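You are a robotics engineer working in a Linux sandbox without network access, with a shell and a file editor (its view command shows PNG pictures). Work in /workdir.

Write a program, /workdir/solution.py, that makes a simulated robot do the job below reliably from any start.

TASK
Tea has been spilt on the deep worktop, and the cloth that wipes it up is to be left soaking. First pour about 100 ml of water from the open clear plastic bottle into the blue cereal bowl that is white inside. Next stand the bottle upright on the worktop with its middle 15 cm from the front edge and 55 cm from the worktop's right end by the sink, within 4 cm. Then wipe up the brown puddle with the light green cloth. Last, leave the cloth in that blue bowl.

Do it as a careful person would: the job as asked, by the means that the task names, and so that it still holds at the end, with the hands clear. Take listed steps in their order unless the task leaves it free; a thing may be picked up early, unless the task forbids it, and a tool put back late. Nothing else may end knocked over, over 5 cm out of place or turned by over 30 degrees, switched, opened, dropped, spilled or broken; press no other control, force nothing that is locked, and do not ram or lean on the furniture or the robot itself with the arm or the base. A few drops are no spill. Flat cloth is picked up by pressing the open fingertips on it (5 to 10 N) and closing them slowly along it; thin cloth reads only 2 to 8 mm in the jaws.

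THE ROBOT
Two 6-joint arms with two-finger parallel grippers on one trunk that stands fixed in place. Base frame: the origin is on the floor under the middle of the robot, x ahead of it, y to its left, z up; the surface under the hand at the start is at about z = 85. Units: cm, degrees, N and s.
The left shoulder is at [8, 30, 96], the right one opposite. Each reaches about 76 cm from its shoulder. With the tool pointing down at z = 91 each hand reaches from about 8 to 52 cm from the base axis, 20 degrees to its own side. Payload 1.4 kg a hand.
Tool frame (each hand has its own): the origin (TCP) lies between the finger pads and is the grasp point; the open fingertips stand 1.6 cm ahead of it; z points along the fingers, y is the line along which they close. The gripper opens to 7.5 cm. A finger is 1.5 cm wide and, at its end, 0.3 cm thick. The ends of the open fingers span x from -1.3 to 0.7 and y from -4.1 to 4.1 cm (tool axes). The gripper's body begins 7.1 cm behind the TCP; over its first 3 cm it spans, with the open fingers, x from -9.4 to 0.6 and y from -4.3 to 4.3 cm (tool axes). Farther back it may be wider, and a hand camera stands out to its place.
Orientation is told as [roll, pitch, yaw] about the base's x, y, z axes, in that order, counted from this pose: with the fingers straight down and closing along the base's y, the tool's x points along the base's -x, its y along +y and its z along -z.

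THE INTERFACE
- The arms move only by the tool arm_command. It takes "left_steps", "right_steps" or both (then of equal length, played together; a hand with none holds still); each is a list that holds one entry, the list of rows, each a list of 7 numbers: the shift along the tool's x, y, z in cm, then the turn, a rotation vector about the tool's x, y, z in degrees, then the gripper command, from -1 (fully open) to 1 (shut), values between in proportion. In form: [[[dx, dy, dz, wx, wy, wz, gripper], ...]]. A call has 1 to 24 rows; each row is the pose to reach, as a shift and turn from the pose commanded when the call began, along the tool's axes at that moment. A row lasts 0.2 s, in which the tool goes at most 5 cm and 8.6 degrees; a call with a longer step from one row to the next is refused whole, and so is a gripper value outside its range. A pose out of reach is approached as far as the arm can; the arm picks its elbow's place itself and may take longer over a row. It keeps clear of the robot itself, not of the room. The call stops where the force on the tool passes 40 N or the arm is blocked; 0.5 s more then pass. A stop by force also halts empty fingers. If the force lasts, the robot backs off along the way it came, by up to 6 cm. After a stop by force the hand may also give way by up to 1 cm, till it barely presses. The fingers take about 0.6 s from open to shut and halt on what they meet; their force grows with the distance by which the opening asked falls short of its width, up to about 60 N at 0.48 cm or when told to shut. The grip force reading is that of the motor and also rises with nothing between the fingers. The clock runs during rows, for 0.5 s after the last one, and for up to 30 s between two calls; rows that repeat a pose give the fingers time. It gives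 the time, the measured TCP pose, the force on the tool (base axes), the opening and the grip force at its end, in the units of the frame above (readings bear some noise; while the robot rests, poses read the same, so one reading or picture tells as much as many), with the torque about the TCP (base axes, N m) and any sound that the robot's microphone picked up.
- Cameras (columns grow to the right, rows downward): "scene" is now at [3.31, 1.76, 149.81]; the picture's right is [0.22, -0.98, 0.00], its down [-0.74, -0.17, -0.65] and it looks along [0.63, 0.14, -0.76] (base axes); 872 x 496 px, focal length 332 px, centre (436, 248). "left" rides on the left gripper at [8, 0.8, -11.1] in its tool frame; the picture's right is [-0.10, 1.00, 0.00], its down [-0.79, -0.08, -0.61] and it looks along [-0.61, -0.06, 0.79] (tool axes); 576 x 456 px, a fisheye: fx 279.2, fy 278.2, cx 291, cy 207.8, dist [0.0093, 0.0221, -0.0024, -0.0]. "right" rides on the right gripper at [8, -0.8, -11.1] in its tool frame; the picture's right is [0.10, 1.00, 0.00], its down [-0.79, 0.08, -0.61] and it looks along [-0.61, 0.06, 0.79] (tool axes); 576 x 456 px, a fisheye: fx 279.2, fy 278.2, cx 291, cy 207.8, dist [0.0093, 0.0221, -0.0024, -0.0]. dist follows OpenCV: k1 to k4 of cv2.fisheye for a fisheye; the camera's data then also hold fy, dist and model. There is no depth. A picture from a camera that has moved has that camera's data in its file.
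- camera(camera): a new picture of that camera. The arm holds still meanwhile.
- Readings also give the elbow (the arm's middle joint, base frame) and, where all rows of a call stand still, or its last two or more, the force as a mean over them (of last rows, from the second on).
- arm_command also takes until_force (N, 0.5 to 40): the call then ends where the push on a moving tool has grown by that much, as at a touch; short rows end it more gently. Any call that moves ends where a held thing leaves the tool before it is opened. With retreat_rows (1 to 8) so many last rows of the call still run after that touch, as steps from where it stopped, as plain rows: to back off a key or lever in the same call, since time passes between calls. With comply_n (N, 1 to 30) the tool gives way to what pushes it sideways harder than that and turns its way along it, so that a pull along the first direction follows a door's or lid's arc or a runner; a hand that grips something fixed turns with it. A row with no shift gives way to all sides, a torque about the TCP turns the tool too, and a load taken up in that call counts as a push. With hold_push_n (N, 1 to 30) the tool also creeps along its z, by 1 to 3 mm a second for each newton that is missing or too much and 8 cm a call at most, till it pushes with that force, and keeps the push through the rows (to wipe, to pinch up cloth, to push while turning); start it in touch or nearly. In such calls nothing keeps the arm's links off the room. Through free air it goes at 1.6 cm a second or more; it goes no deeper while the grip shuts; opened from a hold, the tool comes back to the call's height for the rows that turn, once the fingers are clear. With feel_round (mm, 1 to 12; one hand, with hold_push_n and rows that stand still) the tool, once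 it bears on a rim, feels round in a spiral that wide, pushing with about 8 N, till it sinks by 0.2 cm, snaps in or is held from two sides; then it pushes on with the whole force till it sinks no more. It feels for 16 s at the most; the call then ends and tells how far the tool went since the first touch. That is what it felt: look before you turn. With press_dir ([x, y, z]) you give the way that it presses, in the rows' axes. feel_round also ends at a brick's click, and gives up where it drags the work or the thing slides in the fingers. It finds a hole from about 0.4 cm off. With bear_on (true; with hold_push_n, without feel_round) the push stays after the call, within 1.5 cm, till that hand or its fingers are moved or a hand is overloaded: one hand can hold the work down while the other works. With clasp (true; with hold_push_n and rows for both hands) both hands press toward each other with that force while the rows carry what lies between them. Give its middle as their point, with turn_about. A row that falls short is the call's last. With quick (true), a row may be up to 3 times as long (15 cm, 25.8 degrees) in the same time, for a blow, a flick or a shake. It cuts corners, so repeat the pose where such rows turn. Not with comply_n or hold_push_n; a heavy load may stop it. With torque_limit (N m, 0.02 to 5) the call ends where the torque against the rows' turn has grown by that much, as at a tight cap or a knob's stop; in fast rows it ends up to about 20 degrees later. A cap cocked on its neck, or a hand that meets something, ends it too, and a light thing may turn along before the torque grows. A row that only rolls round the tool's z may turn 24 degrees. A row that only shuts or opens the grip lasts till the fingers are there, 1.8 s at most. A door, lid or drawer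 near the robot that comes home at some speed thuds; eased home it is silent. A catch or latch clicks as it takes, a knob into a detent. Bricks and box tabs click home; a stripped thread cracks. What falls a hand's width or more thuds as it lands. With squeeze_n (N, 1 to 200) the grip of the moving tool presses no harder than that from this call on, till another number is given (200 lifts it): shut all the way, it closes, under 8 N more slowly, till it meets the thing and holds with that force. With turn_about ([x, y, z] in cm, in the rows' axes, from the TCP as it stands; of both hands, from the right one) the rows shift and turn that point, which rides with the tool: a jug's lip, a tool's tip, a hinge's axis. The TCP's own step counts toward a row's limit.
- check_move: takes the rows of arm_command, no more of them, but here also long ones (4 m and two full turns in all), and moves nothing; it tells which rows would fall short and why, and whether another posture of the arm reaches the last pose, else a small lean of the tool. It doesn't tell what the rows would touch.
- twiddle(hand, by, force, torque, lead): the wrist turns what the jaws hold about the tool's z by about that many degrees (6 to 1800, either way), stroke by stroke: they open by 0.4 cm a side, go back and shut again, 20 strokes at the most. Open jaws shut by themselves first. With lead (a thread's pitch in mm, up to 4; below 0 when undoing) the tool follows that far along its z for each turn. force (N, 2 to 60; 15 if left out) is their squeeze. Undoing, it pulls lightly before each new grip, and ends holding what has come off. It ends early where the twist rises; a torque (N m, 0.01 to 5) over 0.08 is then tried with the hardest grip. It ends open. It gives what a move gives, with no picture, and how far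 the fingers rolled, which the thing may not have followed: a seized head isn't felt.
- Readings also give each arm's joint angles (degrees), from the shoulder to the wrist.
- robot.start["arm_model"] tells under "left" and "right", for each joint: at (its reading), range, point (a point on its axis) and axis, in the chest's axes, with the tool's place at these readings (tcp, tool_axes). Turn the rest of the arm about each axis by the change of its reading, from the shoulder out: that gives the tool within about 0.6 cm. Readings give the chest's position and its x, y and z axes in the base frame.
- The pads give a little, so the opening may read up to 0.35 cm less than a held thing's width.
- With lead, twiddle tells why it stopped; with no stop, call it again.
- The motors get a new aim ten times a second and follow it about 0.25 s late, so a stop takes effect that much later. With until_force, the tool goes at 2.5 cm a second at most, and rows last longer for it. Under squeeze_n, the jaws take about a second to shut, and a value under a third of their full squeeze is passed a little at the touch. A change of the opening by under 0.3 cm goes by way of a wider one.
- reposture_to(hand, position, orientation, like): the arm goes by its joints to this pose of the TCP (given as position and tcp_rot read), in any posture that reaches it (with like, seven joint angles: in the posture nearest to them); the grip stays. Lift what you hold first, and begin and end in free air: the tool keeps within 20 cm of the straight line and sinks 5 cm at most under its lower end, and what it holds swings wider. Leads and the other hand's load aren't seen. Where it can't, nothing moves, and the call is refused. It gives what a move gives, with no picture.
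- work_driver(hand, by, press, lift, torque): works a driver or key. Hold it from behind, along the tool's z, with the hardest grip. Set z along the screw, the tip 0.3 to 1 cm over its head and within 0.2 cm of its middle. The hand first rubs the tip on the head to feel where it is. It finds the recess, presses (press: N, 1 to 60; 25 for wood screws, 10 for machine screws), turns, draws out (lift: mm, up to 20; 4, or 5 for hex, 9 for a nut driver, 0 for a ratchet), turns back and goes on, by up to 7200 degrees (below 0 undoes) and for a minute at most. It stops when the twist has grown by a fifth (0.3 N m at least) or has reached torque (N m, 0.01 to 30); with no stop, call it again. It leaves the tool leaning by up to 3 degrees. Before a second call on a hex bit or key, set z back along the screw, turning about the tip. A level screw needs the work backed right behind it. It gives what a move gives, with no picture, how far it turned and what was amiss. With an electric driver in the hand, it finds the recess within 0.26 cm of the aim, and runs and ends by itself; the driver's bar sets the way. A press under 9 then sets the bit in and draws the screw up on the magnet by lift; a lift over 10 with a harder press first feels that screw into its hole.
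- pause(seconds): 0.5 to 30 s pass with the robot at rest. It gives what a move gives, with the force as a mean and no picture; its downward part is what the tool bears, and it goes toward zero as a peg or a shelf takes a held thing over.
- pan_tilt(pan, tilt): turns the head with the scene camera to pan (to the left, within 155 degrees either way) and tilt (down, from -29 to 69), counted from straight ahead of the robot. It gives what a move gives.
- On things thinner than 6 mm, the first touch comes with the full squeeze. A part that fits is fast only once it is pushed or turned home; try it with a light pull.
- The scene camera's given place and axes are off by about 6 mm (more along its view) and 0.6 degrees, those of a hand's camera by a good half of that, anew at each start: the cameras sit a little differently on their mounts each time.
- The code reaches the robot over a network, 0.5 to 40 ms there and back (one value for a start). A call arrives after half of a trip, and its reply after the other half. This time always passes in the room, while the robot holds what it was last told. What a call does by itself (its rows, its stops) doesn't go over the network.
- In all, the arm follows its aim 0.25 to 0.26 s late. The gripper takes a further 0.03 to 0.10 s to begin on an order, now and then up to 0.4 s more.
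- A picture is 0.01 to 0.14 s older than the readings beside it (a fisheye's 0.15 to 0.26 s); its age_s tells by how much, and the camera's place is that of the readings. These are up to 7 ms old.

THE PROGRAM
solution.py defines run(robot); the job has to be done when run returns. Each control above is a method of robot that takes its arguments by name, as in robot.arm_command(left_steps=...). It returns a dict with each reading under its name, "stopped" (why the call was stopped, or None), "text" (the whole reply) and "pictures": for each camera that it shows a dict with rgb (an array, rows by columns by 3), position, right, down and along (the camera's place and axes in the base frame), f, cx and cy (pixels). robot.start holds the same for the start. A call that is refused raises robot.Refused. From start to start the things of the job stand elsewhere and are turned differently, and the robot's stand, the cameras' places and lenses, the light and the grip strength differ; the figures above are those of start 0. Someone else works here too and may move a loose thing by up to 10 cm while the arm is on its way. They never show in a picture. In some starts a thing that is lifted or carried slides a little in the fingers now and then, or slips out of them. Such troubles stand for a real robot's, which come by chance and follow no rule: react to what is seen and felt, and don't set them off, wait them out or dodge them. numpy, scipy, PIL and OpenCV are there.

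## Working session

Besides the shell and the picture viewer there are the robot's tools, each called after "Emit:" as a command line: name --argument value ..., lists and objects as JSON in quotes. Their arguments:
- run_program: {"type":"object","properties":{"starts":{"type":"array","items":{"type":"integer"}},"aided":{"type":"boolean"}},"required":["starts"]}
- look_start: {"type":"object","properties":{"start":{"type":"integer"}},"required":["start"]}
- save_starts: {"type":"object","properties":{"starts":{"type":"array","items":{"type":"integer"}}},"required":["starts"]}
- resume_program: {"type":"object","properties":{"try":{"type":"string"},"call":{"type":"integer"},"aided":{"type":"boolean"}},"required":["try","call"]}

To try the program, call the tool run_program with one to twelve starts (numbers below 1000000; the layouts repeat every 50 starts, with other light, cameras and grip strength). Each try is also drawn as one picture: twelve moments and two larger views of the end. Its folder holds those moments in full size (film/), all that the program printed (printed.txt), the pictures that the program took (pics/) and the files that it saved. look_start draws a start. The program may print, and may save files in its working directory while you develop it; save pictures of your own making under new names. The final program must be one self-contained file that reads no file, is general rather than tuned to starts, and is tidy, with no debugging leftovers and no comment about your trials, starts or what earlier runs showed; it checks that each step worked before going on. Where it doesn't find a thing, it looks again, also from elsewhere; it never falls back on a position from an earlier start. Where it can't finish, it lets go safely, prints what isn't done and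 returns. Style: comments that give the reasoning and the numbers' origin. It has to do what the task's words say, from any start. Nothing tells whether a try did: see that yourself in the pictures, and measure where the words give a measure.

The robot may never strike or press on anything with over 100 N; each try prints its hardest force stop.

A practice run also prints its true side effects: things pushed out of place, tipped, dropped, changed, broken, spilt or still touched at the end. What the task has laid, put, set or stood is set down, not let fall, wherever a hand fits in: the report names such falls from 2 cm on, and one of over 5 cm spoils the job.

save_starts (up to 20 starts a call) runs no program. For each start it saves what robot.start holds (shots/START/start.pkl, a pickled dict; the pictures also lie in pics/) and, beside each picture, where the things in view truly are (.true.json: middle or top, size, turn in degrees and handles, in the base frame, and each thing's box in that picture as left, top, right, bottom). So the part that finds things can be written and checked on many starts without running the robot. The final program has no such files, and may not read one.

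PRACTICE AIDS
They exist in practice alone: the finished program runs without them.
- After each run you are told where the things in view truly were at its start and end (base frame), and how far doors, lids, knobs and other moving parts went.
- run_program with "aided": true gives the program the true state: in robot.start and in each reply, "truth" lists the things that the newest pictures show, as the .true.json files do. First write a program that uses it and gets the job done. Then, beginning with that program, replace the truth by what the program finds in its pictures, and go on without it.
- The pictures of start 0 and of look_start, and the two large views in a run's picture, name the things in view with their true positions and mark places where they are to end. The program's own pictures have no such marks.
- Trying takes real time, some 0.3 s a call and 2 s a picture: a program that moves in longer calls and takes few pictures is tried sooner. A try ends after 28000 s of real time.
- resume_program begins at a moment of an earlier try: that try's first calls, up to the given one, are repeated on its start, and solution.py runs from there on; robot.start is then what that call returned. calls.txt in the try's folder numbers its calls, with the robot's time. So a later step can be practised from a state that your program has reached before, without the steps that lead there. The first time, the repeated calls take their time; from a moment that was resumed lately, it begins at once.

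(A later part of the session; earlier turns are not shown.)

```bash
cd /workdir && cat dev/p1_vision.py
```

```text
"""Pours 100 ml of water into the blue bowl, stands the bottle on its place, wipes up the tea
and leaves the cloth soaking in the bowl.

The head camera finds the things and judges each result. The right hand works the bottle and the
left hand the cloth; each first learns from its own camera how far it truly is from its readings.
Units are cm, degrees, N, s and ml; places are in the base frame.
"""
from collections import namedtuple
from itertools import cycle

import cv2
import numpy as np
from scipy.optimize import least_squares
from scipy.spatial import KDTree
from scipy.spatial.transform import Rotation

# From the task.
TOP = 85.0
DOSE = 100.0
FROM_FRONT, FROM_END = 15.0, 55.0

# The bottle as measured, heights from its foot: a white label with a blue band at its lower edge
# and a blue line at its upper edge, and a blue ring on the neck. It holds about 420 ml.
BOTTLE_R = 3.2
LABEL_LOW, LABEL_HIGH = 6.0, 11.1
RING_Z, RING_R = 19.8, 1.5
BOTTLE_WEIGHT = 4.3

# The bowl as measured: its rim and its flat floor, from which the wall rises at 45 degrees.
RIM_R, RIM_Z = 7.5, 6.8
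FLOOR_R, FLOOR_Z = 3.6, 0.95

# Half the thickness of the folded cloth.
CLOTH_Z = 1.3

UP = np.array([0.0, 0.0, 1.0])
FINGERS_DOWN = np.diag([-1.0, 1.0, -1.0])


class Setback(Exception):
    """A step did not work. The hand lets go safely and the step begins again."""


# ---------------------------------------------------------------------------------------------
# Geometry
# ---------------------------------------------------------------------------------------------

def length(v):
    return np.linalg.norm(v, axis=-1)


def unit(v):
    return v / np.linalg.norm(v, axis=-1, keepdims=True)


def gaps(places, others):
    """How far each place is from the nearest of the others."""
    return KDTree(others).query(places)[0]


def turn(vector):
    """The matrix of a rotation vector given in degrees."""
    return cv2.Rodrigues(np.radians(np.asarray(vector, float)))[0]


def turn_vector(matrix):
    return np.degrees(Rotation.from_matrix(matrix).as_rotvec())


def heading(yaw):
    return turn(yaw * UP)[:, 0]


def tool_axes(yaw, lean):
    """Fingers that close level and lean from straight down (0) toward the heading (90)."""
    return turn(yaw * UP) @ turn([0, -lean, 0]) @ FINGERS_DOWN


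def mesh(*axes):
    return np.stack(np.meshgrid(*axes, indexing="ij"), -1).reshape(-1, len(axes))


def above(place, height=0.0):
    """The points that lie so high over these places of the worktop."""
    place = np.asarray(place, float)
    return np.stack(np.broadcast_arrays(place[..., 0], place[..., 1], TOP + height), -1)


def circles(centre, radius, height, angles):
    """Points on level circles, one row for each centre, radius or height given."""
    spokes = np.column_stack([np.cos(angles), np.sin(angles)])
    places = np.asarray(centre)[..., None, :2] + np.asarray(radius)[..., None, None] * spokes
    return above(places, np.asarray(height)[..., None])


def search(score, guess, spread, samples=200, rounds=7):
    """Maximises a score of many rows at once by sampling ever closer round the best tenth."""
    rng = np.random.default_rng(0)
    best = mean = np.array(guess, float)
    cov = np.diag(np.square(spread))
    for _ in range(rounds):
        rows = rng.multivariate_normal(mean, cov, samples)
        rows[0] = best
        values = score(rows)
        elite = rows[np.argsort(-values)[:samples // 10]]
        best, mean, cov = elite[0], elite.mean(0), 0.9 * np.cov(elite.T) + 0.15 * cov
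    return best, values.max()


# ---------------------------------------------------------------------------------------------
# Pictures
# ---------------------------------------------------------------------------------------------

class View:
    """A picture with its camera. Colours are taken relative to the worktop's own, which removes
    the cast of lamp and camera, and as logarithms, so that exposure drops out of differences."""

    def __init__(self, picture, cast=None):
        self.position = np.array(picture["position"], float)
        axes = np.column_stack([picture["right"], picture["down"], picture["along"]])
        self.axes = Rotation.from_matrix(axes).as_matrix()
        self.focal = np.array([picture["f"], picture.get("fy", picture["f"])])
        self.centre = np.array([picture["cx"], picture["cy"]]) - 0.5
        self.dist = picture.get("dist")
        self.rgb = cv2.GaussianBlur(np.asarray(picture["rgb"], np.float32), (0, 0), 0.6)
        self.cast = self.worktop_colour() if cast is None else cast
        self.rgb /= self.cast
        self.red, green, blue = cv2.split(np.log(self.rgb + 10))
        self.light = np.minimum(np.minimum(self.red, green), blue)
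        # The tint is about -0.5 for tea, 0 for the worktop, 0.27 for white and over 0.6 for blue.
        self.tint = blue - self.red
        self.blue = np.clip((self.tint - 0.3) / 0.7, 0, 1)
        self.green = green - np.maximum(self.red, blue)

    def worktop_colour(self):
        """Most of the strip just ahead of the resting hands is bare; the dark parts are fingers."""
        strip = above(mesh(np.arange(42, 58), np.arange(-50, 50)))
        colours = self.sample(self.rgb, strip[self.shows(strip)])
        colours = colours[colours[:, 1] > 0.6 * np.median(colours[:, 1])]
        return np.median(colours / colours[:, 1:2], 0)

    def remount(self, mount):
        """Turns (first three numbers) and shifts (last three) the camera along its own axes."""
        self.position = self.position + self.axes @ mount[3:]
        self.axes = self.axes @ turn(mount[:3])
        return self

    def pixels(self, points):
        v = (points - self.position) @ self.axes
        if self.dist is None:
            return self.centre + self.focal * v[..., :2] / np.maximum(v[..., 2:], 1e-3)
        off_axis = length(v[..., :2]) + 1e-9
        angle = np.arctan2(off_axis, v[..., 2])
        bent = angle * np.polyval([*self.dist[::-1], 1], angle ** 2)
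        return self.centre + self.focal * v[..., :2] * (bent / off_axis)[..., None]

    def shows(self, points):
        pixels = self.pixels(points)
        return ((pixels >= 0) & (pixels < self.rgb.shape[1::-1])).all(-1)

    def sample(self, image, points):
        pixels = self.pixels(points).astype(np.float32)
        values = cv2.remap(image, pixels.reshape(-1, pixels.shape[-2], 2), None, cv2.INTER_LINEAR,
                           borderMode=cv2.BORDER_REPLICATE)
        return values.reshape(pixels.shape[:-1] + image.shape[2:])

    def rays(self, pixels):
        """For the head camera, whose lens does not distort."""
        flat = (np.reshape(pixels, (-1, 2)) - self.centre) / self.focal
        return unit(np.column_stack([flat, np.ones(len(flat))]) @ self.axes.T)


def hits(origin, rays, height):
    return origin + rays * (TOP + height - origin[2]) / rays[:, 2:]


def head_mount(views):
    """How the head camera truly sits: the mount for which features seen at several pans and
    tilts fall on the same places. They are taken to be 3 cm high, as most things here are low."""
    sift = cv2.SIFT_create(1500, contrastThreshold=0.02)
    greys = [np.clip(16 * np.sqrt(v.rgb[..., 1]), 0, 255).astype(np.uint8) for v in views]
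    features = [(v, *sift.detectAndCompute(grey, None)) for v, grey in zip(views, greys)]
    pairs = []
    for i, (a, keys_a, marks_a) in enumerate(features):
        for b, keys_b, marks_b in features[:i]:
            matches = [m for m, second in cv2.BFMatcher().knnMatch(marks_a, marks_b, k=2)
                       if m.distance < 0.8 * second.distance]
            rays_a = a.rays([keys_a[m.queryIdx].pt for m in matches])
            rays_b = b.rays([keys_b[m.trainIdx].pt for m in matches])
            points = hits(a.position, rays_a, 3)
            good = ((length(unit(points - b.position) - rays_b) < 0.04) & (rays_a[:, 2] < 0)
                    & (points[:, 0] > 42) & (points[:, 0] < 120))
            pairs.append((a, b, rays_a[good] @ a.axes, rays_b[good] @ b.axes))

    def misfit(mount):
        turned, parts = turn(mount[:3]), [0.1 * mount[:3], 0.15 * mount[3:]]
        for a, b, own_a, own_b in pairs:
            points = hits(a.position + a.axes @ mount[3:], own_a @ (a.axes @ turned).T, 3)
            seen = unit(points - b.position - b.axes @ mount[3:])
            parts.append(np.degrees(seen - own_b @ (b.axes @ turned).T).ravel())
        return np.concatenate(parts)

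    return least_squares(misfit, np.zeros(6), loss="cauchy", f_scale=0.1).x


def hand_mount(view, tcp, axes):
    """How a hand camera truly sits: the shift that puts the open fingers' edges on their dark
    outline. Each edge is given by its two ends and its outward direction, in tool axes."""
    edges = [((0.5, 4.15, 1.2), (0.5, 4.6, -1.2), (0, 1, 0)),
             ((0.5, 4.7, -1.5), (0.5, 6.2, -5), (0, 1, 0.4)),
             ((-1, 3.75, 1), (-3.2, 3.75, -2), (0, -1, 0)),
             ((0.5, 3.85, 1.45), (0.5, 4.05, 1.45), (0, 0, 1.5))]
    points = np.vstack([np.linspace(a, b, 10) * [1, k, 1] for a, b, _ in edges for k in (-1, 1)])
    out = np.vstack([np.tile(n, (10, 1)) * [1, k, 1] for _, _, n in edges for k in (-1, 1)])

    def contrast(shifts, step):
        outer, inner = (view.sample(view.red, tcp + (points + d * out - shifts[:, None]) @ axes.T)
                        for d in (step, -step))
        return np.tanh(3 * (outer - inner)).mean(1)

    shift, _ = search(lambda rows: contrast(rows, 0.2), np.zeros(3), [0.35] * 3, 300, 4)
    shift, _ = search(lambda rows: contrast(rows, 0.05), shift, [0.15] * 3, 200, 6)
    return np.r_[0, 0, 0, view.axes.T @ axes @ shift]


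def find_bottle_place(view):
    """The bottle's place, measured from the worktop's front edge and right end. Each is a line
    with bare worktop on one side and something darker on the other."""
    level = np.median(view.sample(view.light, above(mesh(np.arange(42, 58), np.arange(-70, 0)))))

    def edge(line, inward):
        def at(image, d):
            return view.sample(image, line + d * inward)
        step = np.clip((at(view.light, 0.6) - at(view.light, -0.6)) / 0.4, 0, 1.5)
        for d in (0.8, 2, 5):
            step *= (abs(at(view.light, d) - level) < 0.3) & (abs(at(view.tint, d)) < 0.12)
        return (step * view.shows(line)).mean(-1)

    fronts = mesh(np.arange(20, 55, 0.25), np.arange(-10, 10.1, 0.5))
    along = np.arange(-75.0, 10)[:, None]
    scores = [edge(above([x, 0]) + along * heading(yaw + 90), heading(yaw)) for x, yaw in fronts]
    x, yaw = fronts[np.argmax(scores)]
    back, left = heading(yaw), heading(yaw + 90)
    # Only the front 17 cm of the end stand free: behind that the sink's worktop joins on.
    corners = above([x, 0]) + np.arange(-110, -62, 0.25)[:, None] * left
    ends = edge(corners[:, None] + np.arange(4, 15, 0.5)[:, None] * back, left)
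    if max(scores) < 0.3 or ends.max() < 0.5:
        return None
    corner = np.median(corners[ends > 0.9 * ends.max()], 0)
    return (corner + FROM_FRONT * back + FROM_END * left)[:2]


def find_bowl(view, near=None):
    """The bowl's middle: a circle of the rim's size that is white within and darker without.
    Where it is only sought near a known place, half of it may be hidden."""
    angles = np.linspace(0, 2 * np.pi, 72, endpoint=False)

    def light(centres, radius, every=1):
        return view.sample(view.light, circles(centres, radius, RIM_Z, angles[::every]))

    places, least = mesh(np.arange(30.0, 90), np.arange(-40.0, 35)), 0.75
    if near is not None:
        places, least = places[length(places - near) < 1.2], 0.5
    inside = np.minimum(light(places, RIM_R - 1.1, 3), light(places, RIM_R - 3.6, 3) + 0.2)
    scores = np.clip((inside - light(places, RIM_R + 0.9, 3)) / 0.5, -1, 1).mean(1)
    if scores.max() < least:
        return None
    fit, _ = search(lambda c: np.tanh(light(c, c[:, 2] - 0.25) - light(c, c[:, 2] + 0.25)).mean(1),
                    [*places[scores.argmax()], RIM_R], [0.4, 0.4, 0.1], 100, 8)
    return fit[:2]


def set_on_rim(view, bowl):
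    """Shifts a hand camera, whose place is known to a centimetre, till it sees the rim where that is."""
    angles = np.linspace(0, 2 * np.pi, 72, endpoint=False)

    def contrast(shifts):
        inner, outer = (view.sample(view.light, circles(bowl, RIM_R + d, RIM_Z, angles) - shifts[:, None])
                        for d in (-0.3, 0.3))
        return np.clip(2 * (inner - outer), 0, 1).mean(1) - 0.03 * length(shifts) ** 2

    view.position = view.position + search(contrast, np.zeros(3), [0.7] * 3, 400)[0]
    return view


def far_wall(view, bowl, depths):
    """Points of the bowl's inner wall, a row for each depth of water. The flatter the view, the
    more of the way round is hidden behind the near rim."""
    away = unit(above(bowl) - view.position)
    angles = np.arctan2(away[1], away[0]) + 2 * np.arcsin(away[2]) * np.linspace(-1, 1, 60)
    return circles(bowl, FLOOR_R + depths, FLOOR_Z + depths, angles)


def water_in(view, bowl):
    """The water in the bowl, from how far up the wall its edge stands; 0 if under 23 ml show.
    Water is 5 to 25 % darker than the dry wall. Only the middling half of the way round counts,
    which leaves out the stream, the fingers and their shadows."""
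    depths, grey = np.arange(0.5, 3, 0.02), np.log(view.rgb.mean(-1) + 10)
    wet, dry = (view.sample(grey, far_wall(view, bowl, depths + d)) for d in (-0.2, 0.2))
    steps = np.sort((dry - wet) * (dry - wet < 0.4))[:, 12:42].mean(1)
    if steps.max() < 0.04:
        return 0.0
    return np.pi / 3 * ((FLOOR_R + depths[steps.argmax()]) ** 3 - FLOOR_R ** 3)


def bottle_surface(view, feet, axes):
    """A function that samples a picture on many supposed bottles at once, by height and by the
    way round from the side facing the camera (0) to the outline (-1, 1)."""
    toward = view.position - feet
    toward -= axes * (toward * axes).sum(-1, keepdims=True)
    to_outline = np.arccos(np.minimum(BOTTLE_R / length(toward), 1))[:, None]
    front = unit(toward)
    side = np.cross(axes, front)

    def sample(image, height, way_round, radius=BOTTLE_R):
        height, way_round, radius = map(np.ravel, np.broadcast_arrays(height, way_round, radius))
        angle = (to_outline * way_round)[..., None]
        spokes = np.cos(angle) * front[:, None] + np.sin(angle) * side[:, None]
        return view.sample(image, feet[:, None] + height[:, None] * axes[:, None]
                           + radius[:, None] * spokes)

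    return sample


def bottle_likeness(view, places):
    """0 to 1 for a bottle standing at each place: it needs ring, label, band and grey body."""
    on = bottle_surface(view, above(places), np.tile(UP, (len(places), 1)))
    arc, low = np.linspace(-0.7, 0.7, 7), [[1.5], [3], [4.5]]

    def share(step, full):
        return np.clip(step / full, -0.3, 1).mean(1)

    def grey(*where):
        return np.clip(1.5 - abs(on(view.tint, *where) - 0.27) / 0.14, 0, 1).mean(1)

    ring = share(np.minimum(on(view.tint, RING_Z, 1.6 * arc, RING_R), 1)
                 - np.maximum(on(view.tint, RING_Z - 0.5, 1.6 * arc, RING_R + 0.8), 0.27), 0.3)
    label = share(np.maximum(on(view.light, 10.2, arc), on(view.light, 8.6, arc))
                  - np.maximum(on(view.light, 4.5, arc), on(view.light, 16.5, 0.6 * arc)), 0.4)
    band = share(on(view.tint, LABEL_LOW + 0.3, arc)
                 - np.maximum(on(view.tint, LABEL_LOW - 1, arc), 0.2), 0.2)
    body = grey(low + [[12.5], [15.5]], arc) - 0.5 * grey(low, [-1, 1], BOTTLE_R + 1)
    return np.prod(np.clip([ring, label, band, body], 0, 1), 0) ** 0.25


def find_bottle(view):
    """The standing bottle's middle. Every blue spot in the picture is tried as its neck ring."""
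    spots = hits(view.position, view.rays(np.argwhere(view.blue > 0.25)[:, ::-1]), RING_Z)[:, :2]
    spots = spots[(abs(spots - [60, -15]) < [35, 50]).all(1)]
    if not len(spots):
        return None
    spots = np.unique(np.round(spots / 1.5), axis=0) * 1.5
    around = np.arange(-2, 2.1, 0.5)
    places = np.unique((spots[:, None] + mesh(around, around)).reshape(-1, 2), axis=0)
    place, score = search(lambda rows: bottle_likeness(view, rows),
                          places[bottle_likeness(view, places).argmax()], [0.3, 0.3], 60, 4)
    return place if score > 0.36 else None


def label_match(view, feet, axes, step):
    """How well the label's band, top line and two sides show as edges, probed a step apart."""
    on = bottle_surface(view, feet, axes)
    arc, heights = np.linspace(-0.8, 0.8, 11), np.linspace(LABEL_LOW + 0.3, LABEL_HIGH - 0.3, 9)

    def differs(here, there):
        return np.tanh(1.5 * length(np.log((on(view.rgb, *here) + 10) / (on(view.rgb, *there) + 10))))

    band, below = LABEL_LOW + min(step, 0.22), LABEL_LOW - step
    low = np.tanh(3 * (np.maximum(on(view.tint, band, arc), 0.3) - np.maximum(on(view.tint, below, arc), 0.3)))
    line, paper = LABEL_HIGH - 0.08, LABEL_HIGH - 0.17 - step
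    darkest = np.min([on(view.red, line + d * step, arc) for d in (-0.4, 0, 0.4)], 0)
    high = (np.tanh(3 * (on(view.red, paper, arc) - darkest))
            * np.clip(0.6 + 4 * (on(view.tint, line, arc) - on(view.tint, paper - 0.2, arc)), 0.3, 1))
    sides = sum(differs((heights, k, BOTTLE_R - step), (heights, k, BOTTLE_R + step)) for k in (-1, 1))
    return (low.mean(1) + high.mean(1) + sides.mean(1) / 2) / 3


def fit_label(view, foot, axis, held=False):
    """The bottle's foot and axis in a hand camera's view, some cm from those expected. A held
    bottle can slide along its axis, but hardly in any other way."""
    middle = (LABEL_LOW + LABEL_HIGH) / 2
    sight = foot + middle * axis - view.position
    side = unit(np.cross(axis, sight))
    ahead = np.cross(side, axis)

    def poses(rows):
        """A row holds the shifts sideways, up and along the sight, and the two leans."""
        axes = unit(axis + rows[:, 3:4] * side + rows[:, 4:5] * ahead)
        sights = (sight + rows[:, :1] * side + rows[:, 1:2] * axis) * (1 + rows[:, 2:3] / length(sight))
        return view.position + sights - middle * axes, axes

    def fine_match(rows):
        step = max(1.5 * length(sight) / view.focal[0], 0.1)
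        return label_match(view, *poses(rows), step) - (20 if held else 1) * length(rows[:, 3:]) ** 2

    wide, tall, deep = (0.4, 4.6, 1.5) if held else (3.2, 6.4, 2.4)
    coarse = mesh(np.arange(-wide, wide + 0.1, 0.4), np.arange(-tall, tall + 0.1, 0.2), np.linspace(-deep, deep, 5),
                  [0] if held else [-0.04, 0.04], [0])
    guesses = coarse[np.argsort(-label_match(view, *poses(coarse), 0.27))[:3]]
    best, score = max((search(fine_match, guess, [0.2, 0.1, 0.5, 0.03, 0.03], 200, 8) for guess in guesses),
                      key=lambda fit: fit[1])
    feet, axes = poses(best[None])
    return (feet[0], axes[0]) if score > 0.6 else None


# The part of the worktop that the left hand works on, in cells about as large as a pixel.
CELL = 0.25
GROUND = np.stack(np.meshgrid(np.arange(25, 95, CELL), np.arange(-40, 50, CELL), indexing="ij"), -1)


def largest_patch(mask, least_area):
    """The places of the cells in the mask's largest patch; None if that is too small."""
    count, labels, stats, _ = cv2.connectedComponentsWithStats(mask.astype(np.uint8))
    areas = stats[1:, cv2.CC_STAT_AREA] * CELL ** 2
    return GROUND[labels == areas.argmax() + 1] if count > 1 and areas.max() > least_area else None


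def find_cloth(view, height=CLOTH_Z):
    """The places that the cloth covers. Even bunched it is larger than the green of the sponge."""
    ground = above(GROUND, height)
    return largest_patch((view.sample(view.green, ground) > 0.12) & view.shows(ground), 35)


def find_puddle(view):
    """The places that the puddle covers. Crumbs have its colour, but are under 1 cm across."""
    ground = above(GROUND)
    brown = (view.sample(view.tint, ground) < -0.25) & view.shows(ground)
    return largest_patch(cv2.morphologyEx(np.uint8(brown), cv2.MORPH_OPEN, np.ones((5, 5))), 15)


def tea_left(view, puddle):
    """The places in and round the puddle that still show a third of the tea's tint."""
    near = GROUND[length(GROUND - puddle.mean(0)) < 12]
    near = near[gaps(near, puddle) < 2]
    return near[view.sample(view.tint, above(near)) < -0.15]


def hem_height(view, tcp):
    """How high the hanging cloth's lowest corner is. Seen from above, it errs on the low side."""
    heights = np.arange(0, tcp[2] - TOP, 0.5)
    across = np.arange(-9, 9, 0.5)[:, None] * unit(np.cross(UP, tcp - view.position))
    green = view.sample(view.green, above(tcp, heights)[:, None] + across) > 0.12
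    return heights[green.sum(1) > 1].min(initial=heights[-1])
```

```bash
cd /workdir && cat dev/p2_arm.py; cat dev/tail.py
```

```text
# ---------------------------------------------------------------------------------------------
# Arms
# ---------------------------------------------------------------------------------------------

# Where the tool truly is to be, the gripper command, and the force that the tool is to exert.
Aim = namedtuple("Aim", "position axes grip force")
OPEN, SHUT = -1.0, 1.0
NO_FORCE = np.zeros(3)


def between(a, b, count):
    """Evenly spaced aims from a (left out) to b."""
    swing = turn_vector(a.axes.T @ b.axes)
    return [Aim(a.position + k * (b.position - a.position), a.axes @ turn(k * swing),
                a.grip + k * (b.grip - a.grip), a.force + k * (b.force - a.force))
            for k in np.linspace(0, 1, int(np.ceil(count)) + 1)[1:]]


def row_count(a, b, step, swing):
    return max(length(b.position - a.position) / step, length(turn_vector(a.axes.T @ b.axes)) / swing)


class Arm:
    """One soft arm, driven by where its tool truly is. Three things part that from the command,
    and each is kept as a set of joint angles: the slack between motors and links, which a camera
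    shows; the trim by which the motors rest off their aim; and the give under a known force."""

    # Of the seven joints that are read, the third is fixed.
    JOINTS = [0, 1, 3, 4, 5, 6]
    # N cm per radian, from how far each joint gives under a known weight.
    STIFFNESS = np.array([8000, 8000, 8000, 1000, 1000, 1000])
    # The usual size of the slack. Most of the stated 2 to 6 degrees lie in the wrist's pitch.
    SLACK = np.array([0.4, 0.4, 0.5, 4.0, 1.5, 2.0])
    # An arm at rest some 8 cm from its command counts as blocked, and friction takes up to 2 of them.
    MOST_LEAD = 6.0

    def __init__(self, robot, side):
        self.robot, self.side = robot, side
        model, chest = robot.start["arm_model"][side], np.array(robot.start["chest position"])
        self.zero = np.array(model["at"])[self.JOINTS]
        self.limits = np.array(model["range"], float)[self.JOINTS] + [1, -1]
        self.limits[2, 0] = 10  # A straight elbow could flip over.
        self.pivots = np.array(model["point"])[self.JOINTS] + chest
        self.hinges = unit(np.array(model["axis"])[self.JOINTS])
        self.zero_position = np.array(model["tcp"]) + chest
        self.zero_axes = Rotation.from_matrix(np.transpose(model["tool_axes"])).as_matrix()
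        self.joints, self.slack, self.trim = self.zero, np.zeros(6), np.zeros(6)
        self.stalls = False
        self.read(robot.start)
        self.aim = self.command = Aim(*self.reading, OPEN, NO_FORCE)
        view = View(robot.start["pictures"][side])
        self.cast, self.mount = view.cast, hand_mount(view, *self.reading)

    def read(self, reply):
        angles = Rotation.from_euler("xyz", reply[self.side + "_tcp_rot"], degrees=True)
        self.reading = np.array(reply[self.side + "_position"]), angles.as_matrix() @ FINGERS_DOWN
        self.joints = self.solve(*self.reading)[0]
        self.width = reply[self.side + "_gripper_width"]
        self.time = reply["time_s"]

    def forward(self, joints):
        """The tool's position and axes, and their Jacobian, in which a radian counts as 20 cm."""
        axes, shift, pivots, hinges = np.eye(3), np.zeros(3), [], []
        for pivot, hinge, angle in zip(self.pivots, self.hinges, joints - self.zero):
            pivots.append(axes @ pivot + shift)
            hinges.append(axes @ hinge)
            axes = axes @ turn(angle * hinge)
            shift = pivots[-1] - axes @ pivot
        position, hinges = axes @ self.zero_position + shift, np.array(hinges)
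        jacobian = np.vstack([np.cross(hinges, position - pivots).T, 20 * hinges.T])
        return position, axes @ self.zero_axes, jacobian

    def solve(self, position, axes):
        """The joints that come nearest to a pose, by damped least squares, and how far they miss."""
        joints = self.joints
        for _ in range(30):
            at, facing, jacobian = self.forward(joints)
            miss = np.r_[position - at, 20 * np.radians(turn_vector(axes @ facing.T))]
            if length(miss) < 0.01:
                break
            step = np.degrees(jacobian.T @ np.linalg.solve(jacobian @ jacobian.T + np.eye(6), miss))
            joints = np.clip(joints + step * min(1, 20 / abs(step).max()), *self.limits.T)
        return joints, length(miss)

    def offset(self, slack):
        """The readings are set so that in the starting pose the wrist's slack only turns the tool."""
        return self.zero_position - self.forward(self.zero + slack * [0, 0, 0, 1, 1, 1])[0]

    def links_for(self, position, axes):
        """The links' angles for a true pose, and how far they miss it."""
        return self.solve(position - self.offset(self.slack), axes)

    def reaches(self, position, axes):
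        """With 2 degrees to spare in each motor, and the elbow bent by 32 or more: a straighter arm
        turns a light push on its joints into a hard one along its length."""
        links, miss = self.links_for(position, axes)
        motors = links - self.slack
        spare = np.minimum(motors - self.limits[:, 0], self.limits[:, 1] - motors)
        return miss < 0.05 and spare.min() > 2 and motors[2] > 32

    def bearing(self, place):
        return np.degrees(np.arctan2(place[1] - self.pivots[0, 1], place[0] - self.pivots[0, 0]))

    def least_lean(self, position, least=0):
        """The farther the place, the flatter the hand must lie to get there."""
        yaw = self.bearing(position)
        return next((lean for lean in range(least, 86, 2) if self.reaches(position, tool_axes(yaw, lean))), 86)

    def pose(self, slack=None, motors=None):
        """The tool's true position and axes, or those that another slack or other motor angles would mean."""
        slack, motors = self.slack if slack is None else slack, self.joints if motors is None else motors
        position, axes, _ = self.forward(motors + slack)
        return position + self.offset(slack), axes

    def set_slack(self, slack):
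        position, axes = self.pose(slack, self.links_for(*self.aim[:2])[0] - self.slack)
        self.aim, self.slack = self.aim._replace(position=position, axes=axes), slack

    def look(self, rest=True):
        """The hand camera's view from its true place. Its pictures are late, so the arm rests first."""
        if rest:
            self.pause()
        view = View(self.robot.camera(camera=self.side)["pictures"][self.side], self.cast)
        position, axes = self.pose()
        correction = axes @ self.reading[1].T
        view.position = position + correction @ (view.position - self.reading[0])
        view.axes = correction @ view.axes
        return view.remount(self.mount)

    def pause(self, seconds=0.5):
        self.read(self.robot.pause(seconds=seconds))

    def move(self, position=None, axes=None, grip=None, force=None, **options):
        """Goes straight to an aim; what is left out stays as it is."""
        given = (position, axes, grip, force)
        self.follow([Aim(*(old if new is None else new for old, new in zip(self.aim, given)))], **options)

    def command_for(self, aim):
        links = self.links_for(aim.position, aim.axes)[0]
        jacobian = self.forward(links)[2][:3]
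        lead = np.radians(self.trim) + jacobian.T @ aim.force / self.STIFFNESS
        lead /= max(1, length(jacobian @ lead) / self.MOST_LEAD)
        motors = np.clip(links - self.slack + np.degrees(lead), *self.limits.T)
        return Aim(*self.forward(motors)[:2], aim.grip, aim.force)

    def follow(self, waypoints, step=3.0, swing=6.0, rows=1, **options):
        """Goes through the aims, by at most step cm, swing degrees and 2 N in a row."""
        aims = [self.aim]
        for b in waypoints:
            a = aims[-1]
            aims += between(a, b, max(rows, row_count(a, b, step, swing) + length(b.force - a.force) / 2))
        if self.stalls and aims[-1].force[2] > 0:
            for aim in aims[:0:-2][::-1]:
                self.hold_at(aim)
            return
        plan = [(self.aim, self.command)]
        for aim in aims[1:]:
            # A row over 5 cm or 8.6 degrees would be refused.
            a, b = plan[-1][1], self.command_for(aim)
            plan += [(aim, command) for command in between(a, b, max(1, row_count(a, b, 4.8, 8.3)))]
        for first in range(1, len(plan), 24):
            self.send(plan[first:first + 24], options)

    def send(self, plan, options):
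        origin, back = self.command.position, self.command.axes.T
        rows = [np.r_[back @ (c.position - origin), turn_vector(back @ c.axes), np.clip(c.grip, -1, 1)].tolist()
                for _, c in plan]
        reply = self.robot.arm_command(**{self.side + "_steps": [rows]}, **options)
        self.read(reply)
        self.aim, self.command = plan[-1]
        stop = reply["stopped"]
        if not stop:
            return
        # An arm with much slack that has got to its aim under a load or a press is at times taken for
        # blocked, and sags. It is told its aim again, and from then on carries loads without rows.
        if "blocked" in stop and self.aim.force.any() and length((self.pose()[0] - self.aim.position)[:2]) < 3:
            self.stalls = True
            self.hold_at(self.aim)
            return
        loaded = self.aim.force[2] > 0 and "left the tool" not in stop
        self.stay(self.aim.force if loaded else NO_FORCE)
        raise Setback(stop)

    def hold_at(self, aim):
        """Orders a nearby aim outright. Rows count from the commanded pose, which after a stop is
        one that no reading gives, and very short ones are the likeliest to end as blocked."""
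        command = self.command_for(aim)
        angles = Rotation.from_matrix(command.axes @ FINGERS_DOWN).as_euler("xyz", degrees=True)
        self.read(self.robot.reposture_to(hand=self.side, position=command.position.tolist(),
                                          orientation=angles.tolist(), like=np.insert(self.joints, 2, 0).tolist()))
        self.aim, self.command = aim, command

    def stay(self, force=NO_FORCE):
        self.aim = Aim(*self.pose(), self.aim.grip, force)
        self.command = Aim(*self.reading, self.aim.grip, force)
        self.hold_at(self.aim)

    def settle(self, tolerance):
        """Adds what the motors fall short by to their trim, till the tool is where it should be.
        Only four fifths are added, as a joint that breaks free of its friction goes a little far."""
        for _ in range(2):
            if (length(self.pose()[0] - self.aim.position) > tolerance
                    and length(self.command.position - self.reading[0]) < self.MOST_LEAD):
                short = self.links_for(*self.aim[:2])[0] - self.slack - self.joints
                self.trim = np.clip(self.trim + 0.8 * short, -3, 3)
                self.hold_at(self.aim)


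def bowl_clearance(bowl, position, axes, opening=7.5):
    """The gap between the bowl and the hand's tips, fingers, knuckles and camera."""
    half = opening / 2
    corners = np.array([[0.5, half + 0.4, 1.6], [0.5, half + 1.0, -1.5], [0.5, half + 2.5, -5],
                        [0.5, half + 3.3, -7], [0.6, 4.3, -7], [0.6, 4.3, -10],
                        [5, 2.5, -10], [10, 2.5, -10], [10, 2.5, -14]])
    points = position + np.vstack([corners, corners * [1, -1, 1]]) @ axes.T
    heights = points[:, 2] - TOP
    wall = np.interp(heights, [0, 3, RIM_Z], [4.5, 6.3, RIM_R])
    return np.hypot(np.maximum(length(points[:, :2] - bowl) - wall, 0), np.maximum(heights - RIM_Z, 0)).min()


# ---- development only ----
import pickle as _pk, time as _time, builtins as _b, traceback as _tb
np.set_printoptions(precision=2,suppress=True,linewidth=200)
_out=open('out.txt','w'); _LOG=[]; _N=[3]
def say(*a): _b.print(*a,file=_out,flush=True)
def print(*a): say('PRINT',*a); _b.print(*a)
class _Proxy:
    def __init__(s,r): s._r=r; s.start=r.start; s.Refused=r.Refused
    def __getattr__(s,name):
        def call(**kw):
            r=getattr(s._r,name)(**kw)
            _LOG.append((name,kw,{k:v for k,v in r.items() if k not in('pictures','text')}))
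            if name=='camera':
                now={x['name'][:5]:(x['centre'],x.get('tilt')) for x in r.get('truth') or [] if x['name'] in _WATCH}
                say(f"  [{len(_LOG)}] pic {kw['camera']}",*[(k,*v) for k,v in now.items() if _LAST.get(k)!=v]); _LAST.update(now)
            return r
        return call
_WATCH=('water bottle','light green cloth','cereal bowl'); _LAST={}
_send=Arm.send
def _send2(s,plan,o):
    t0=_time.time()
    try: _send(s,plan,o)
    finally:
        p,R=s.pose(); a=plan[-1][0]
        say(f"[{len(_LOG)}] t={s.time:.1f}",s.side[0],'p',p,'lean %.0f'%np.degrees(np.arccos(-R[2,2])),'err',p-a.position,turn_vector(R@a.axes.T).round(1),'F',a.force[2].round(1),'w',s.width,f'{_time.time()-t0:.0f}s')
Arm.send=_send2
_ha=Arm.hold_at
def _ha2(s,a):
    _ha(s,a); p,R=s.pose(); say(f"[{len(_LOG)}] t={s.time:.1f} nudge",s.side[0],p-a.position,turn_vector(R@a.axes.T).round(1),[(e[2]['stopped'] or '')[:60] for e in _LOG[-2:] if e[2]['stopped']] or '')
Arm.hold_at=_ha2
_P=[]
_ss=Arm.set_slack
def _ss2(s,x): say('  slack',s.side,x); _ss(s,x)
Arm.set_slack=_ss2
def _wrap(name,fmt=lambda r:r):
    f=globals()[name]
    def g(*a,**k):
        r=f(*a,**k); say('   ',name,None if r is None else fmt(r)); return r
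    globals()[name]=g
for _n in ('find_bottle','find_bowl','find_bottle_place','head_mount'): _wrap(_n)
_wi=water_in; _W=[]
def water_in(v,b):
    _W.append(_wi(v,b))
    if len(_W)==2: say('    water_in %.0f/%.0f'%tuple(_W)); r=_W[1]; _W.clear(); return r
    return _W[0]
_wrap('hem_height'); _wrap('tea_left',lambda r:(len(r),r.mean(0) if len(r) else '')); _wrap('fit_label',lambda r:np.r_[r[0],r[1],_SC[0]])
for _n in ('find_cloth','find_puddle'): _wrap(_n,lambda r:(r.mean(0),len(r)//16))
_SC=[0]; _search=search
def search(*a,**k):
    r=_search(*a,**k); _SC.append(r[1]); _SC[0]=max(_SC[-3:]); return r
_ch=BottleWork.check_hold
def _ch2(s): _ch(s); say('  hold',*s.hold)
BottleWork.check_hold=_ch2
_run=run
def run(robot):
    _P.append(_Proxy(robot)); _pk.dump(robot.start,open('start.pkl','wb'))
    try: _run(_P[0])
    except Exception: print(_tb.format_exc()[-600:])
    _pk.dump(_LOG,open('log.pkl','wb'))
```

Emit:
run_program --starts '[17,10,61,103,159,229]' --aided true

```text
start 17: the program ran to its end; ended at 152 s after 177 calls; force stops 0; side effects: none; picture: runs/017_start17/film.png
truly, at the start (base frame, cm): water bottle middle [66.8, -27.3, 95.6], turned 84.0 degrees; cereal bowl middle [58.1, -2.2, 88.4], turned -172.0 degrees; deep worktop top [75.0, -1.0, 85.0], turned -90.0 degrees; light green cloth middle [67.8, 14.9, 86.2], its own corners [[71.5, 22.6, 85.4], [75.4, 16.4, 85.3], [71.4, 19.2, 86.7], [73.8, 21.0, 85.3]], 31% lying open; lid middle [43.0, -10.0, 85.6], turned -90.0 degrees; mug middle [67.5, -42.5, 89.7], turned 110.0 degrees; top left drawer middle [58.1, 49.0, 68.3], slid to 0.0 (shut 0.0, open 42.0); bin handle middle [73.6, 38.0, 94.6], turned to -0.0 degrees (shut 0.0, open 147.0); bin pedal middle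 [75.3, 38.0, 87.1], turned to -0.0 degrees (shut 0.0, open 7.0); top right drawer middle [58.1, -3.0, 68.3], slid to 0.0 (shut 0.0, open 42.0); teaspoon middle [68.5, -53.5, 85.7], turned -5.0 degrees; milk jug middle [78.5, -47.5, 90.0], turned 10.0 degrees; kitchen scale tare button middle [80.9, -39.0, 86.9], slid to -0.0 (shut 0.0, open 0.2); bin liner middle [80.9, 37.8, 102.0]; pedal bin middle [83.5, 38.0, 98.6], turned -90.0 degrees
truly, at the end (base frame, cm): water bottle middle [49.6, -25.3, 95.6], turned 84.0 degrees; cereal bowl middle [58.1, -2.2, 88.4], turned -172.0 degrees; deep worktop top [75.0, -1.0, 85.0], turned -90.0 degrees; light green cloth middle [57.6, -1.6, 88.7], its own corners [[60.8, -2.7, 86.4], [63.3, -3.0, 88.1], [60.7, 1.1, 88.5], [61.1, -0.7, 86.3]], 18% lying open; mug middle [67.5, -42.5, 89.7], turned 110.0 degrees; lid middle [43.0, -10.0, 85.6], turned -90.0 degrees; top left drawer middle [58.1, 49.0, 68.3], slid to 0.0 (shut 0.0, open 42.0); bin handle middle [73.6, 38.0, 94.6], turned to -0.0 degrees (shut 0.0, open 147.0); teaspoon middle [68.5, -53.5, 85.7], turned -5.0 degrees; bin pedal middle [75.3, 38.0, 87.1], turned to -0.0 degrees (shut 0.0, open 7.0); measuring jug middle [68.5, -68.5, 92.2], turned -90.0 degrees; spray bottle middle [68.5, 68.5, 98.5], turned -110.0 degrees
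truly, parts that move: top left drawer slides from 0 (shut) to 420 (open) mm: 0 at the start, 0 to 0 on the way, 0 at the end; bin handle turns from 0 (shut) to 147 (open) degrees: -0 at the start, -0 to -0 on the way, -0 at the end; bin pedal turns from 0 (shut) to 7 (open) degrees: -0 at the start, -0 to -0 on the way, -0 at the end; top right drawer slides from 0 (shut) to 420 (open) mm: 0 at the start, 0 to 0 on the way, 0 at the end; kitchen scale tare button slides from 0 (shut) to 2 (open) mm: -0 at the start, -0 to -0 on the way, -0 at the end; soap dispenser pump slides from 0 (shut) to 13 (open) mm: -0 at the start, -0 to -0 on the way, -0 at the end; kettle switch turns from 0 (shut) to 14 (open) degrees: 0 at the start, 0 to 0 on the way, 0 at the end; kettle lid turns from 0 (shut) to 82 (open) degrees: -0 at the start, -0 to -0 on the way, -0 at the end
Done, with 104 ml in the bowl.

start 10: the program ran to its end; ended at 166 s after 218 calls; force stops 0; side effects: none; picture: runs/017_start10/film.png
truly, at the start (base frame, cm): water bottle middle [65.2, -35.1, 95.6], turned -151.0 degrees; cereal bowl middle [54.8, -8.9, 88.4], turned -86.0 degrees; deep worktop top [70.0, -6.0, 85.0], turned -90.0 degrees; light green cloth middle [62.8, 9.9, 86.2], its own corners [[66.5, 17.6, 85.4], [70.4, 11.4, 85.3], [66.4, 14.2, 86.7], [68.8, 16.0, 85.3]], 31% lying open; lid middle [38.0, -15.0, 85.6], turned -90.0 degrees; top left drawer middle [53.1, 44.0, 68.3], slid to 0.0 (shut 0.0, open 42.0); mug middle [62.5, -47.5, 89.7], turned 110.0 degrees; bin handle middle [68.6, 33.0, 94.6], turned to -0.0 degrees (shut 0.0, open 147.0); bin pedal middle [70.3, 33.0, 87.1], turned to -0.0 degrees (shut 0.0, open 7.0); top right drawer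 middle [53.1, -8.0, 68.3], slid to 0.0 (shut 0.0, open 42.0); bin liner middle [75.9, 32.8, 102.0]; teaspoon middle [63.5, -58.5, 85.7], turned -5.0 degrees; kitchen scale tare button middle [75.9, -44.0, 86.9], slid to -0.0 (shut 0.0, open 0.2); pedal bin middle [78.5, 33.0, 98.6], turned -90.0 degrees; milk jug middle [73.5, -52.5, 90.0], turned 10.0 degrees; soap dispenser middle [79.0, -17.5, 91.8], turned 0.0 degrees
truly, at the end (base frame, cm): water bottle middle [45.1, -30.5, 95.6], turned -147.0 degrees; cereal bowl middle [54.8, -8.9, 88.4], turned -86.0 degrees; deep worktop top [70.0, -6.0, 85.0], turned -90.0 degrees; light green cloth middle [54.8, -8.7, 88.5], its own corners [[57.7, -7.8, 86.1], [59.8, -9.2, 87.7], [57.6, -5.7, 88.9], [58.2, -6.9, 86.8]], 18% lying open; mug middle [62.5, -47.5, 89.7], turned 110.0 degrees; lid middle [38.0, -15.0, 85.6], turned -90.0 degrees; top left drawer middle [53.1, 44.0, 68.3], slid to 0.0 (shut 0.0, open 42.0); bin handle middle [68.6, 33.0, 94.6], turned to -0.0 degrees (shut 0.0, open 147.0); spray bottle middle [63.5, 63.5, 98.5], turned -110.0 degrees; teaspoon middle [63.5, -58.5, 85.7], turned -5.0 degrees; bin pedal middle [70.3, 33.0, 87.1], turned to -0.0 degrees (shut 0.0, open 7.0); spray bottle trigger middle [64.8, 66.9, 107.5], turned to -0.0 degrees (shut 0.0, open 20.0); milk jug middle [73.5, -52.5, 90.0], turned 10.0 degrees; measuring jug middle [63.5, -73.5, 92.2], turned -90.0 degrees; bin liner middle [75.9, 32.8, 102.0]; pedal bin middle [78.5, 33.0, 98.6], turned -90.0 degrees
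truly, parts that move: top left drawer slides from 0 (shut) to 420 (open) mm: 0 at the start, 0 to 0 on the way, 0 at the end; bin handle turns from 0 (shut) to 147 (open) degrees: -0 at the start, -0 to -0 on the way, -0 at the end; bin pedal turns from 0 (shut) to 7 (open) degrees: -0 at the start, -0 to -0 on the way, -0 at the end; top right drawer slides from 0 (shut) to 420 (open) mm: 0 at the start, 0 to 0 on the way, 0 at the end; kitchen scale tare button slides from 0 (shut) to 2 (open) mm: -0 at the start, -0 to -0 on the way, -0 at the end; soap dispenser pump slides from 0 (shut) to 13 (open) mm: -0 at the start, -0 to -0 on the way, -0 at the end; spray bottle trigger turns from 0 (shut) to 20 (open) degrees: -0 at the start, -0 to -0 on the way, -0 at the end; kettle switch turns from 0 (shut) to 14 (open) degrees: 0 at the start, 0 to 0 on the way, 0 at the end
Done, with 104 ml in the bowl.

start 61: the program ran to its end; ended at 171 s after 184 calls; force stops 0; side effects: none; picture: runs/017_start61/film.png
truly, at the start (base frame, cm): water bottle middle [72.3, -19.9, 95.6], turned 75.0 degrees; cereal bowl middle [59.0, -8.0, 88.4], turned -90.0 degrees; deep worktop top [80.0, -6.0, 85.0], turned -90.0 degrees; light green cloth middle [72.8, 9.9, 86.2], its own corners [[76.5, 17.6, 85.4], [80.4, 11.4, 85.3], [76.4, 14.2, 86.7], [78.8, 16.0, 85.3]], 31% lying open; lid middle [48.0, -15.0, 85.6], turned -90.0 degrees; top left drawer middle [63.1, 44.0, 68.3], slid to 0.0 (shut 0.0, open 42.0); mug middle [72.5, -47.5, 89.7], turned 110.0 degrees; top right drawer middle [63.1, -8.0, 68.3], slid to 0.0 (shut 0.0, open 42.0); bin handle middle [78.6, 33.0, 94.6], turned to -0.0 degrees (shut 0.0, open 147.0); bin pedal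 middle [80.3, 33.0, 87.1], turned to -0.0 degrees (shut 0.0, open 7.0)
truly, at the end (base frame, cm): water bottle middle [54.8, -30.4, 95.6], turned 67.0 degrees; cereal bowl middle [59.0, -8.0, 88.4], turned -90.0 degrees; deep worktop top [80.0, -6.0, 85.0], turned -90.0 degrees; light green cloth middle [59.8, -7.7, 88.6], its own corners [[62.5, -3.9, 88.1], [66.2, -9.3, 92.6], [63.6, -4.9, 91.3], [62.8, -3.8, 88.5]], 19% lying open; lid middle [48.0, -15.0, 85.6], turned -90.0 degrees; top left drawer middle [63.1, 44.0, 68.3], slid to 0.0 (shut 0.0, open 42.0); mug middle [72.5, -47.5, 89.7], turned 110.0 degrees
truly, parts that move: top left drawer slides from 0 (shut) to 420 (open) mm: 0 at the start, 0 to 0 on the way, 0 at the end; top right drawer slides from 0 (shut) to 420 (open) mm: 0 at the start, 0 to 0 on the way, 0 at the end; bin handle turns from 0 (shut) to 147 (open) degrees: -0 at the start, -0 to -0 on the way, -0 at the end; bin pedal turns from 0 (shut) to 7 (open) degrees: -0 at the start, -0 to -0 on the way, -0 at the end; soap dispenser pump slides from 0 (shut) to 13 (open) mm: -0 at the start, -0 to -0 on the way, -0 at the end; kitchen scale tare button slides from 0 (shut) to 2 (open) mm: -0 at the start, -0 to -0 on the way, -0 at the end; pedal bin lid turns from 0 (shut) to 76 (open) degrees: -0 at the start, -0 to -0 on the way, -0 at the end; middle right drawer slides from 0 (shut) to 420 (open) mm: 0 at the start, 0 to 0 on the way, 0 at the end
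Setback: stopped in row 8 (left hand): the held thing left the tool; the commanded pose is now the measured one.
Done, with 105 ml in the bowl.

start 103: the program ran to its end; ended at 148 s after 162 calls; force stops 0; side effects: none; picture: runs/017_start103/film.png
truly, at the start (base frame, cm): water bottle middle [65.2, -34.5, 95.6], turned -49.0 degrees; cereal bowl middle [67.8, -9.4, 88.4], turned -7.0 degrees; deep worktop top [80.0, -6.0, 85.0], turned -90.0 degrees; light green cloth middle [72.8, 9.9, 86.2], its own corners [[76.5, 17.6, 85.4], [80.4, 11.4, 85.3], [76.4, 14.2, 86.7], [78.8, 16.0, 85.3]], 31% lying open; lid middle [48.0, -15.0, 85.6], turned -90.0 degrees; top left drawer middle [63.1, 44.0, 68.3], slid to 0.0 (shut 0.0, open 42.0); mug middle [72.5, -47.5, 89.7], turned 110.0 degrees; top right drawer middle [63.1, -8.0, 68.3], slid to 0.0 (shut 0.0, open 42.0); bin handle middle [78.6, 33.0, 94.6], turned to -0.0 degrees (shut 0.0, open 147.0); bin pedal middle [80.3, 33.0, 87.1], turned to -0.0 degrees (shut 0.0, open 7.0)
truly, at the end (base frame, cm): water bottle middle [55.2, -30.0, 95.6], turned -47.0 degrees; cereal bowl middle [67.8, -9.4, 88.4], turned -7.0 degrees; deep worktop top [80.0, -6.0, 85.0], turned -90.0 degrees; light green cloth middle [68.3, -9.3, 89.1], its own corners [[72.2, -9.4, 87.3], [75.6, -9.6, 92.4], [71.3, -5.8, 90.1], [72.9, -7.9, 88.2]], 18% lying open; lid middle [48.0, -15.0, 85.6], turned -90.0 degrees; top left drawer middle [63.1, 44.0, 68.3], slid to 0.0 (shut 0.0, open 42.0); mug middle [72.5, -47.5, 89.7], turned 110.0 degrees
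truly, parts that move: top left drawer slides from 0 (shut) to 420 (open) mm: 0 at the start, 0 to 0 on the way, 0 at the end; top right drawer slides from 0 (shut) to 420 (open) mm: 0 at the start, 0 to 0 on the way, 0 at the end; bin handle turns from 0 (shut) to 147 (open) degrees: -0 at the start, -0 to -0 on the way, -0 at the end; bin pedal turns from 0 (shut) to 7 (open) degrees: -0 at the start, -0 to -0 on the way, -0 at the end; soap dispenser pump slides from 0 (shut) to 13 (open) mm: -0 at the start, -0 to -0 on the way, -0 at the end; kettle switch turns from 0 (shut) to 14 (open) degrees: 0 at the start, 0 to 0 on the way, 0 at the end; kitchen scale tare button slides from 0 (shut) to 2 (open) mm: -0 at the start, -0 to -0 on the way, -0 at the end; kettle lid turns from 0 (shut) to 82 (open) degrees: -0 at the start, -0 to -0 on the way, -0 at the end
Done, with 95 ml in the bowl.

start 159: the program ran to its end; ended at 148 s after 172 calls; force stops 0; side effects: none; picture: runs/017_start159/film.png
truly, at the start (base frame, cm): water bottle middle [70.3, -18.4, 95.6], turned -61.0 degrees; cereal bowl middle [55.1, -11.2, 88.4], turned 86.0 degrees; deep worktop top [75.0, -6.0, 85.0], turned -90.0 degrees; light green cloth middle [67.8, 9.9, 86.2], its own corners [[71.5, 17.6, 85.4], [75.4, 11.4, 85.3], [71.4, 14.2, 86.7], [73.8, 16.0, 85.3]], 31% lying open; lid middle [43.0, -15.0, 85.6], turned -90.0 degrees; top left drawer middle [58.1, 44.0, 68.3], slid to 0.0 (shut 0.0, open 42.0); mug middle [67.5, -47.5, 89.7], turned 110.0 degrees; bin handle middle [73.6, 33.0, 94.6], turned to -0.0 degrees (shut 0.0, open 147.0); top right drawer middle [58.1, -8.0, 68.3], slid to 0.0 (shut 0.0, open 42.0); bin pedal middle [75.3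, 33.0, 87.1], turned to -0.0 degrees (shut 0.0, open 7.0); teaspoon middle [68.5, -58.5, 85.7], turned -5.0 degrees; bin liner middle [80.9, 32.8, 102.0]; pedal bin middle [83.5, 33.0, 98.6], turned -90.0 degrees; kitchen scale tare button middle [80.9, -44.0, 86.9], slid to -0.0 (shut 0.0, open 0.2); milk jug middle [78.5, -52.5, 90.0], turned 10.0 degrees; spray bottle middle [68.5, 63.5, 98.5], turned -110.0 degrees
truly, at the end (base frame, cm): water bottle middle [49.6, -30.0, 95.6], turned -86.0 degrees; cereal bowl middle [55.1, -11.2, 88.4], turned 86.0 degrees; deep worktop top [75.0, -6.0, 85.0], turned -90.0 degrees; light green cloth middle [55.2, -10.6, 88.6], its own corners [[58.2, -9.8, 86.3], [61.6, -11.3, 91.0], [57.9, -8.0, 88.9], [58.4, -9.0, 86.8]], 17% lying open; lid middle [43.0, -15.0, 85.6], turned -90.0 degrees; mug middle [67.5, -47.5, 89.7], turned 110.0 degrees; top left drawer middle [58.1, 44.0, 68.3], slid to 0.0 (shut 0.0, open 42.0); bin handle middle [73.6, 33.0, 94.6], turned to -0.0 degrees (shut 0.0, open 147.0); spray bottle middle [68.5, 63.5, 98.5], turned -110.0 degrees; bin pedal middle [75.3, 33.0, 87.1], turned to -0.0 degrees (shut 0.0, open 7.0); teaspoon middle [68.5, -58.5, 85.7], turned -5.0 degrees
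truly, parts that move: top left drawer slides from 0 (shut) to 420 (open) mm: 0 at the start, 0 to 0 on the way, 0 at the end; bin handle turns from 0 (shut) to 147 (open) degrees: -0 at the start, -0 to -0 on the way, -0 at the end; top right drawer slides from 0 (shut) to 420 (open) mm: 0 at the start, 0 to 0 on the way, 0 at the end; bin pedal turns from 0 (shut) to 7 (open) degrees: -0 at the start, -0 to -0 on the way, -0 at the end; kitchen scale tare button slides from 0 (shut) to 2 (open) mm: -0 at the start, -0 to -0 on the way, -0 at the end; soap dispenser pump slides from 0 (shut) to 13 (open) mm: -0 at the start, -0 to -0 on the way, -0 at the end; pedal bin lid turns from 0 (shut) to 76 (open) degrees: -0 at the start, -0 to -0 on the way, -0 at the end; spray bottle trigger turns from 0 (shut) to 20 (open) degrees: -0 at the start, -0 to -0 on the way, -0 at the end
Done, with 102 ml in the bowl.

start 229: the program ran to its end; ended at 179 s after 187 calls; force stops 0; side effects: none; picture: runs/017_start229/film.png
truly, at the start (base frame, cm): water bottle middle [66.1, -20.0, 95.6], turned -54.0 degrees; cereal bowl middle [67.6, 1.8, 88.4], turned -19.0 degrees; deep worktop top [80.0, 4.0, 85.0], turned -90.0 degrees; light green cloth middle [72.8, 19.9, 86.2], its own corners [[76.5, 27.6, 85.4], [80.4, 21.4, 85.3], [76.4, 24.2, 86.7], [78.8, 26.0, 85.3]], 31% lying open; lid middle [48.0, -5.0, 85.6], turned -90.0 degrees; mug middle [72.5, -37.5, 89.7], turned 110.0 degrees; top left drawer middle [63.1, 54.0, 68.3], slid to 0.0 (shut 0.0, open 42.0); teaspoon middle [73.5, -48.5, 85.7], turned -5.0 degrees; bin handle middle [78.6, 43.0, 94.6], turned to -0.0 degrees (shut 0.0, open 147.0); top right drawer middle [63.1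, 2.0, 68.3], slid to 0.0 (shut 0.0, open 42.0); bin pedal middle [80.3, 43.0, 87.1], turned to -0.0 degrees (shut 0.0, open 7.0); milk jug middle [83.5, -42.5, 90.0], turned 10.0 degrees
truly, at the end (base frame, cm): water bottle middle [54.4, -19.9, 95.6], turned -52.0 degrees; cereal bowl middle [67.6, 1.8, 88.4], turned -19.0 degrees; deep worktop top [80.0, 4.0, 85.0], turned -90.0 degrees; light green cloth middle [67.0, 2.3, 88.6], its own corners [[70.0, 3.9, 86.1], [73.9, 1.1, 90.3], [70.0, 5.5, 89.0], [70.4, 4.5, 86.8]], 18% lying open; mug middle [72.5, -37.5, 89.7], turned 110.0 degrees; top left drawer middle [63.1, 54.0, 68.3], slid to 0.0 (shut 0.0, open 42.0); bin handle middle [78.6, 43.0, 94.6], turned to -0.0 degrees (shut 0.0, open 147.0); lid middle [48.0, -5.0, 85.6], turned -90.0 degrees
truly, parts that move: top left drawer slides from 0 (shut) to 420 (open) mm: 0 at the start, 0 to 0 on the way, 0 at the end; bin handle turns from 0 (shut) to 147 (open) degrees: -0 at the start, -0 to -0 on the way, -0 at the end; top right drawer slides from 0 (shut) to 420 (open) mm: 0 at the start, 0 to 0 on the way, 0 at the end; bin pedal turns from 0 (shut) to 7 (open) degrees: -0 at the start, -0 to -0 on the way, -0 at the end; kitchen scale tare button slides from 0 (shut) to 2 (open) mm: -0 at the start, -0 to -0 on the way, -0 at the end; soap dispenser pump slides from 0 (shut) to 13 (open) mm: -0 at the start, -0 to -0 on the way, -0 at the end; kettle switch turns from 0 (shut) to 14 (open) degrees: 0 at the start, 0 to 0 on the way, 0 at the end; hand vacuum power button slides from 0 (shut) to 2 (open) mm: -0 at the start, -0 to -0 on the way, -0 at the end
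Setback: stopped in row 8 (left hand): the held thing left the tool; the commanded pose is now the measured one.
Done, with 104 ml in the bowl.
```

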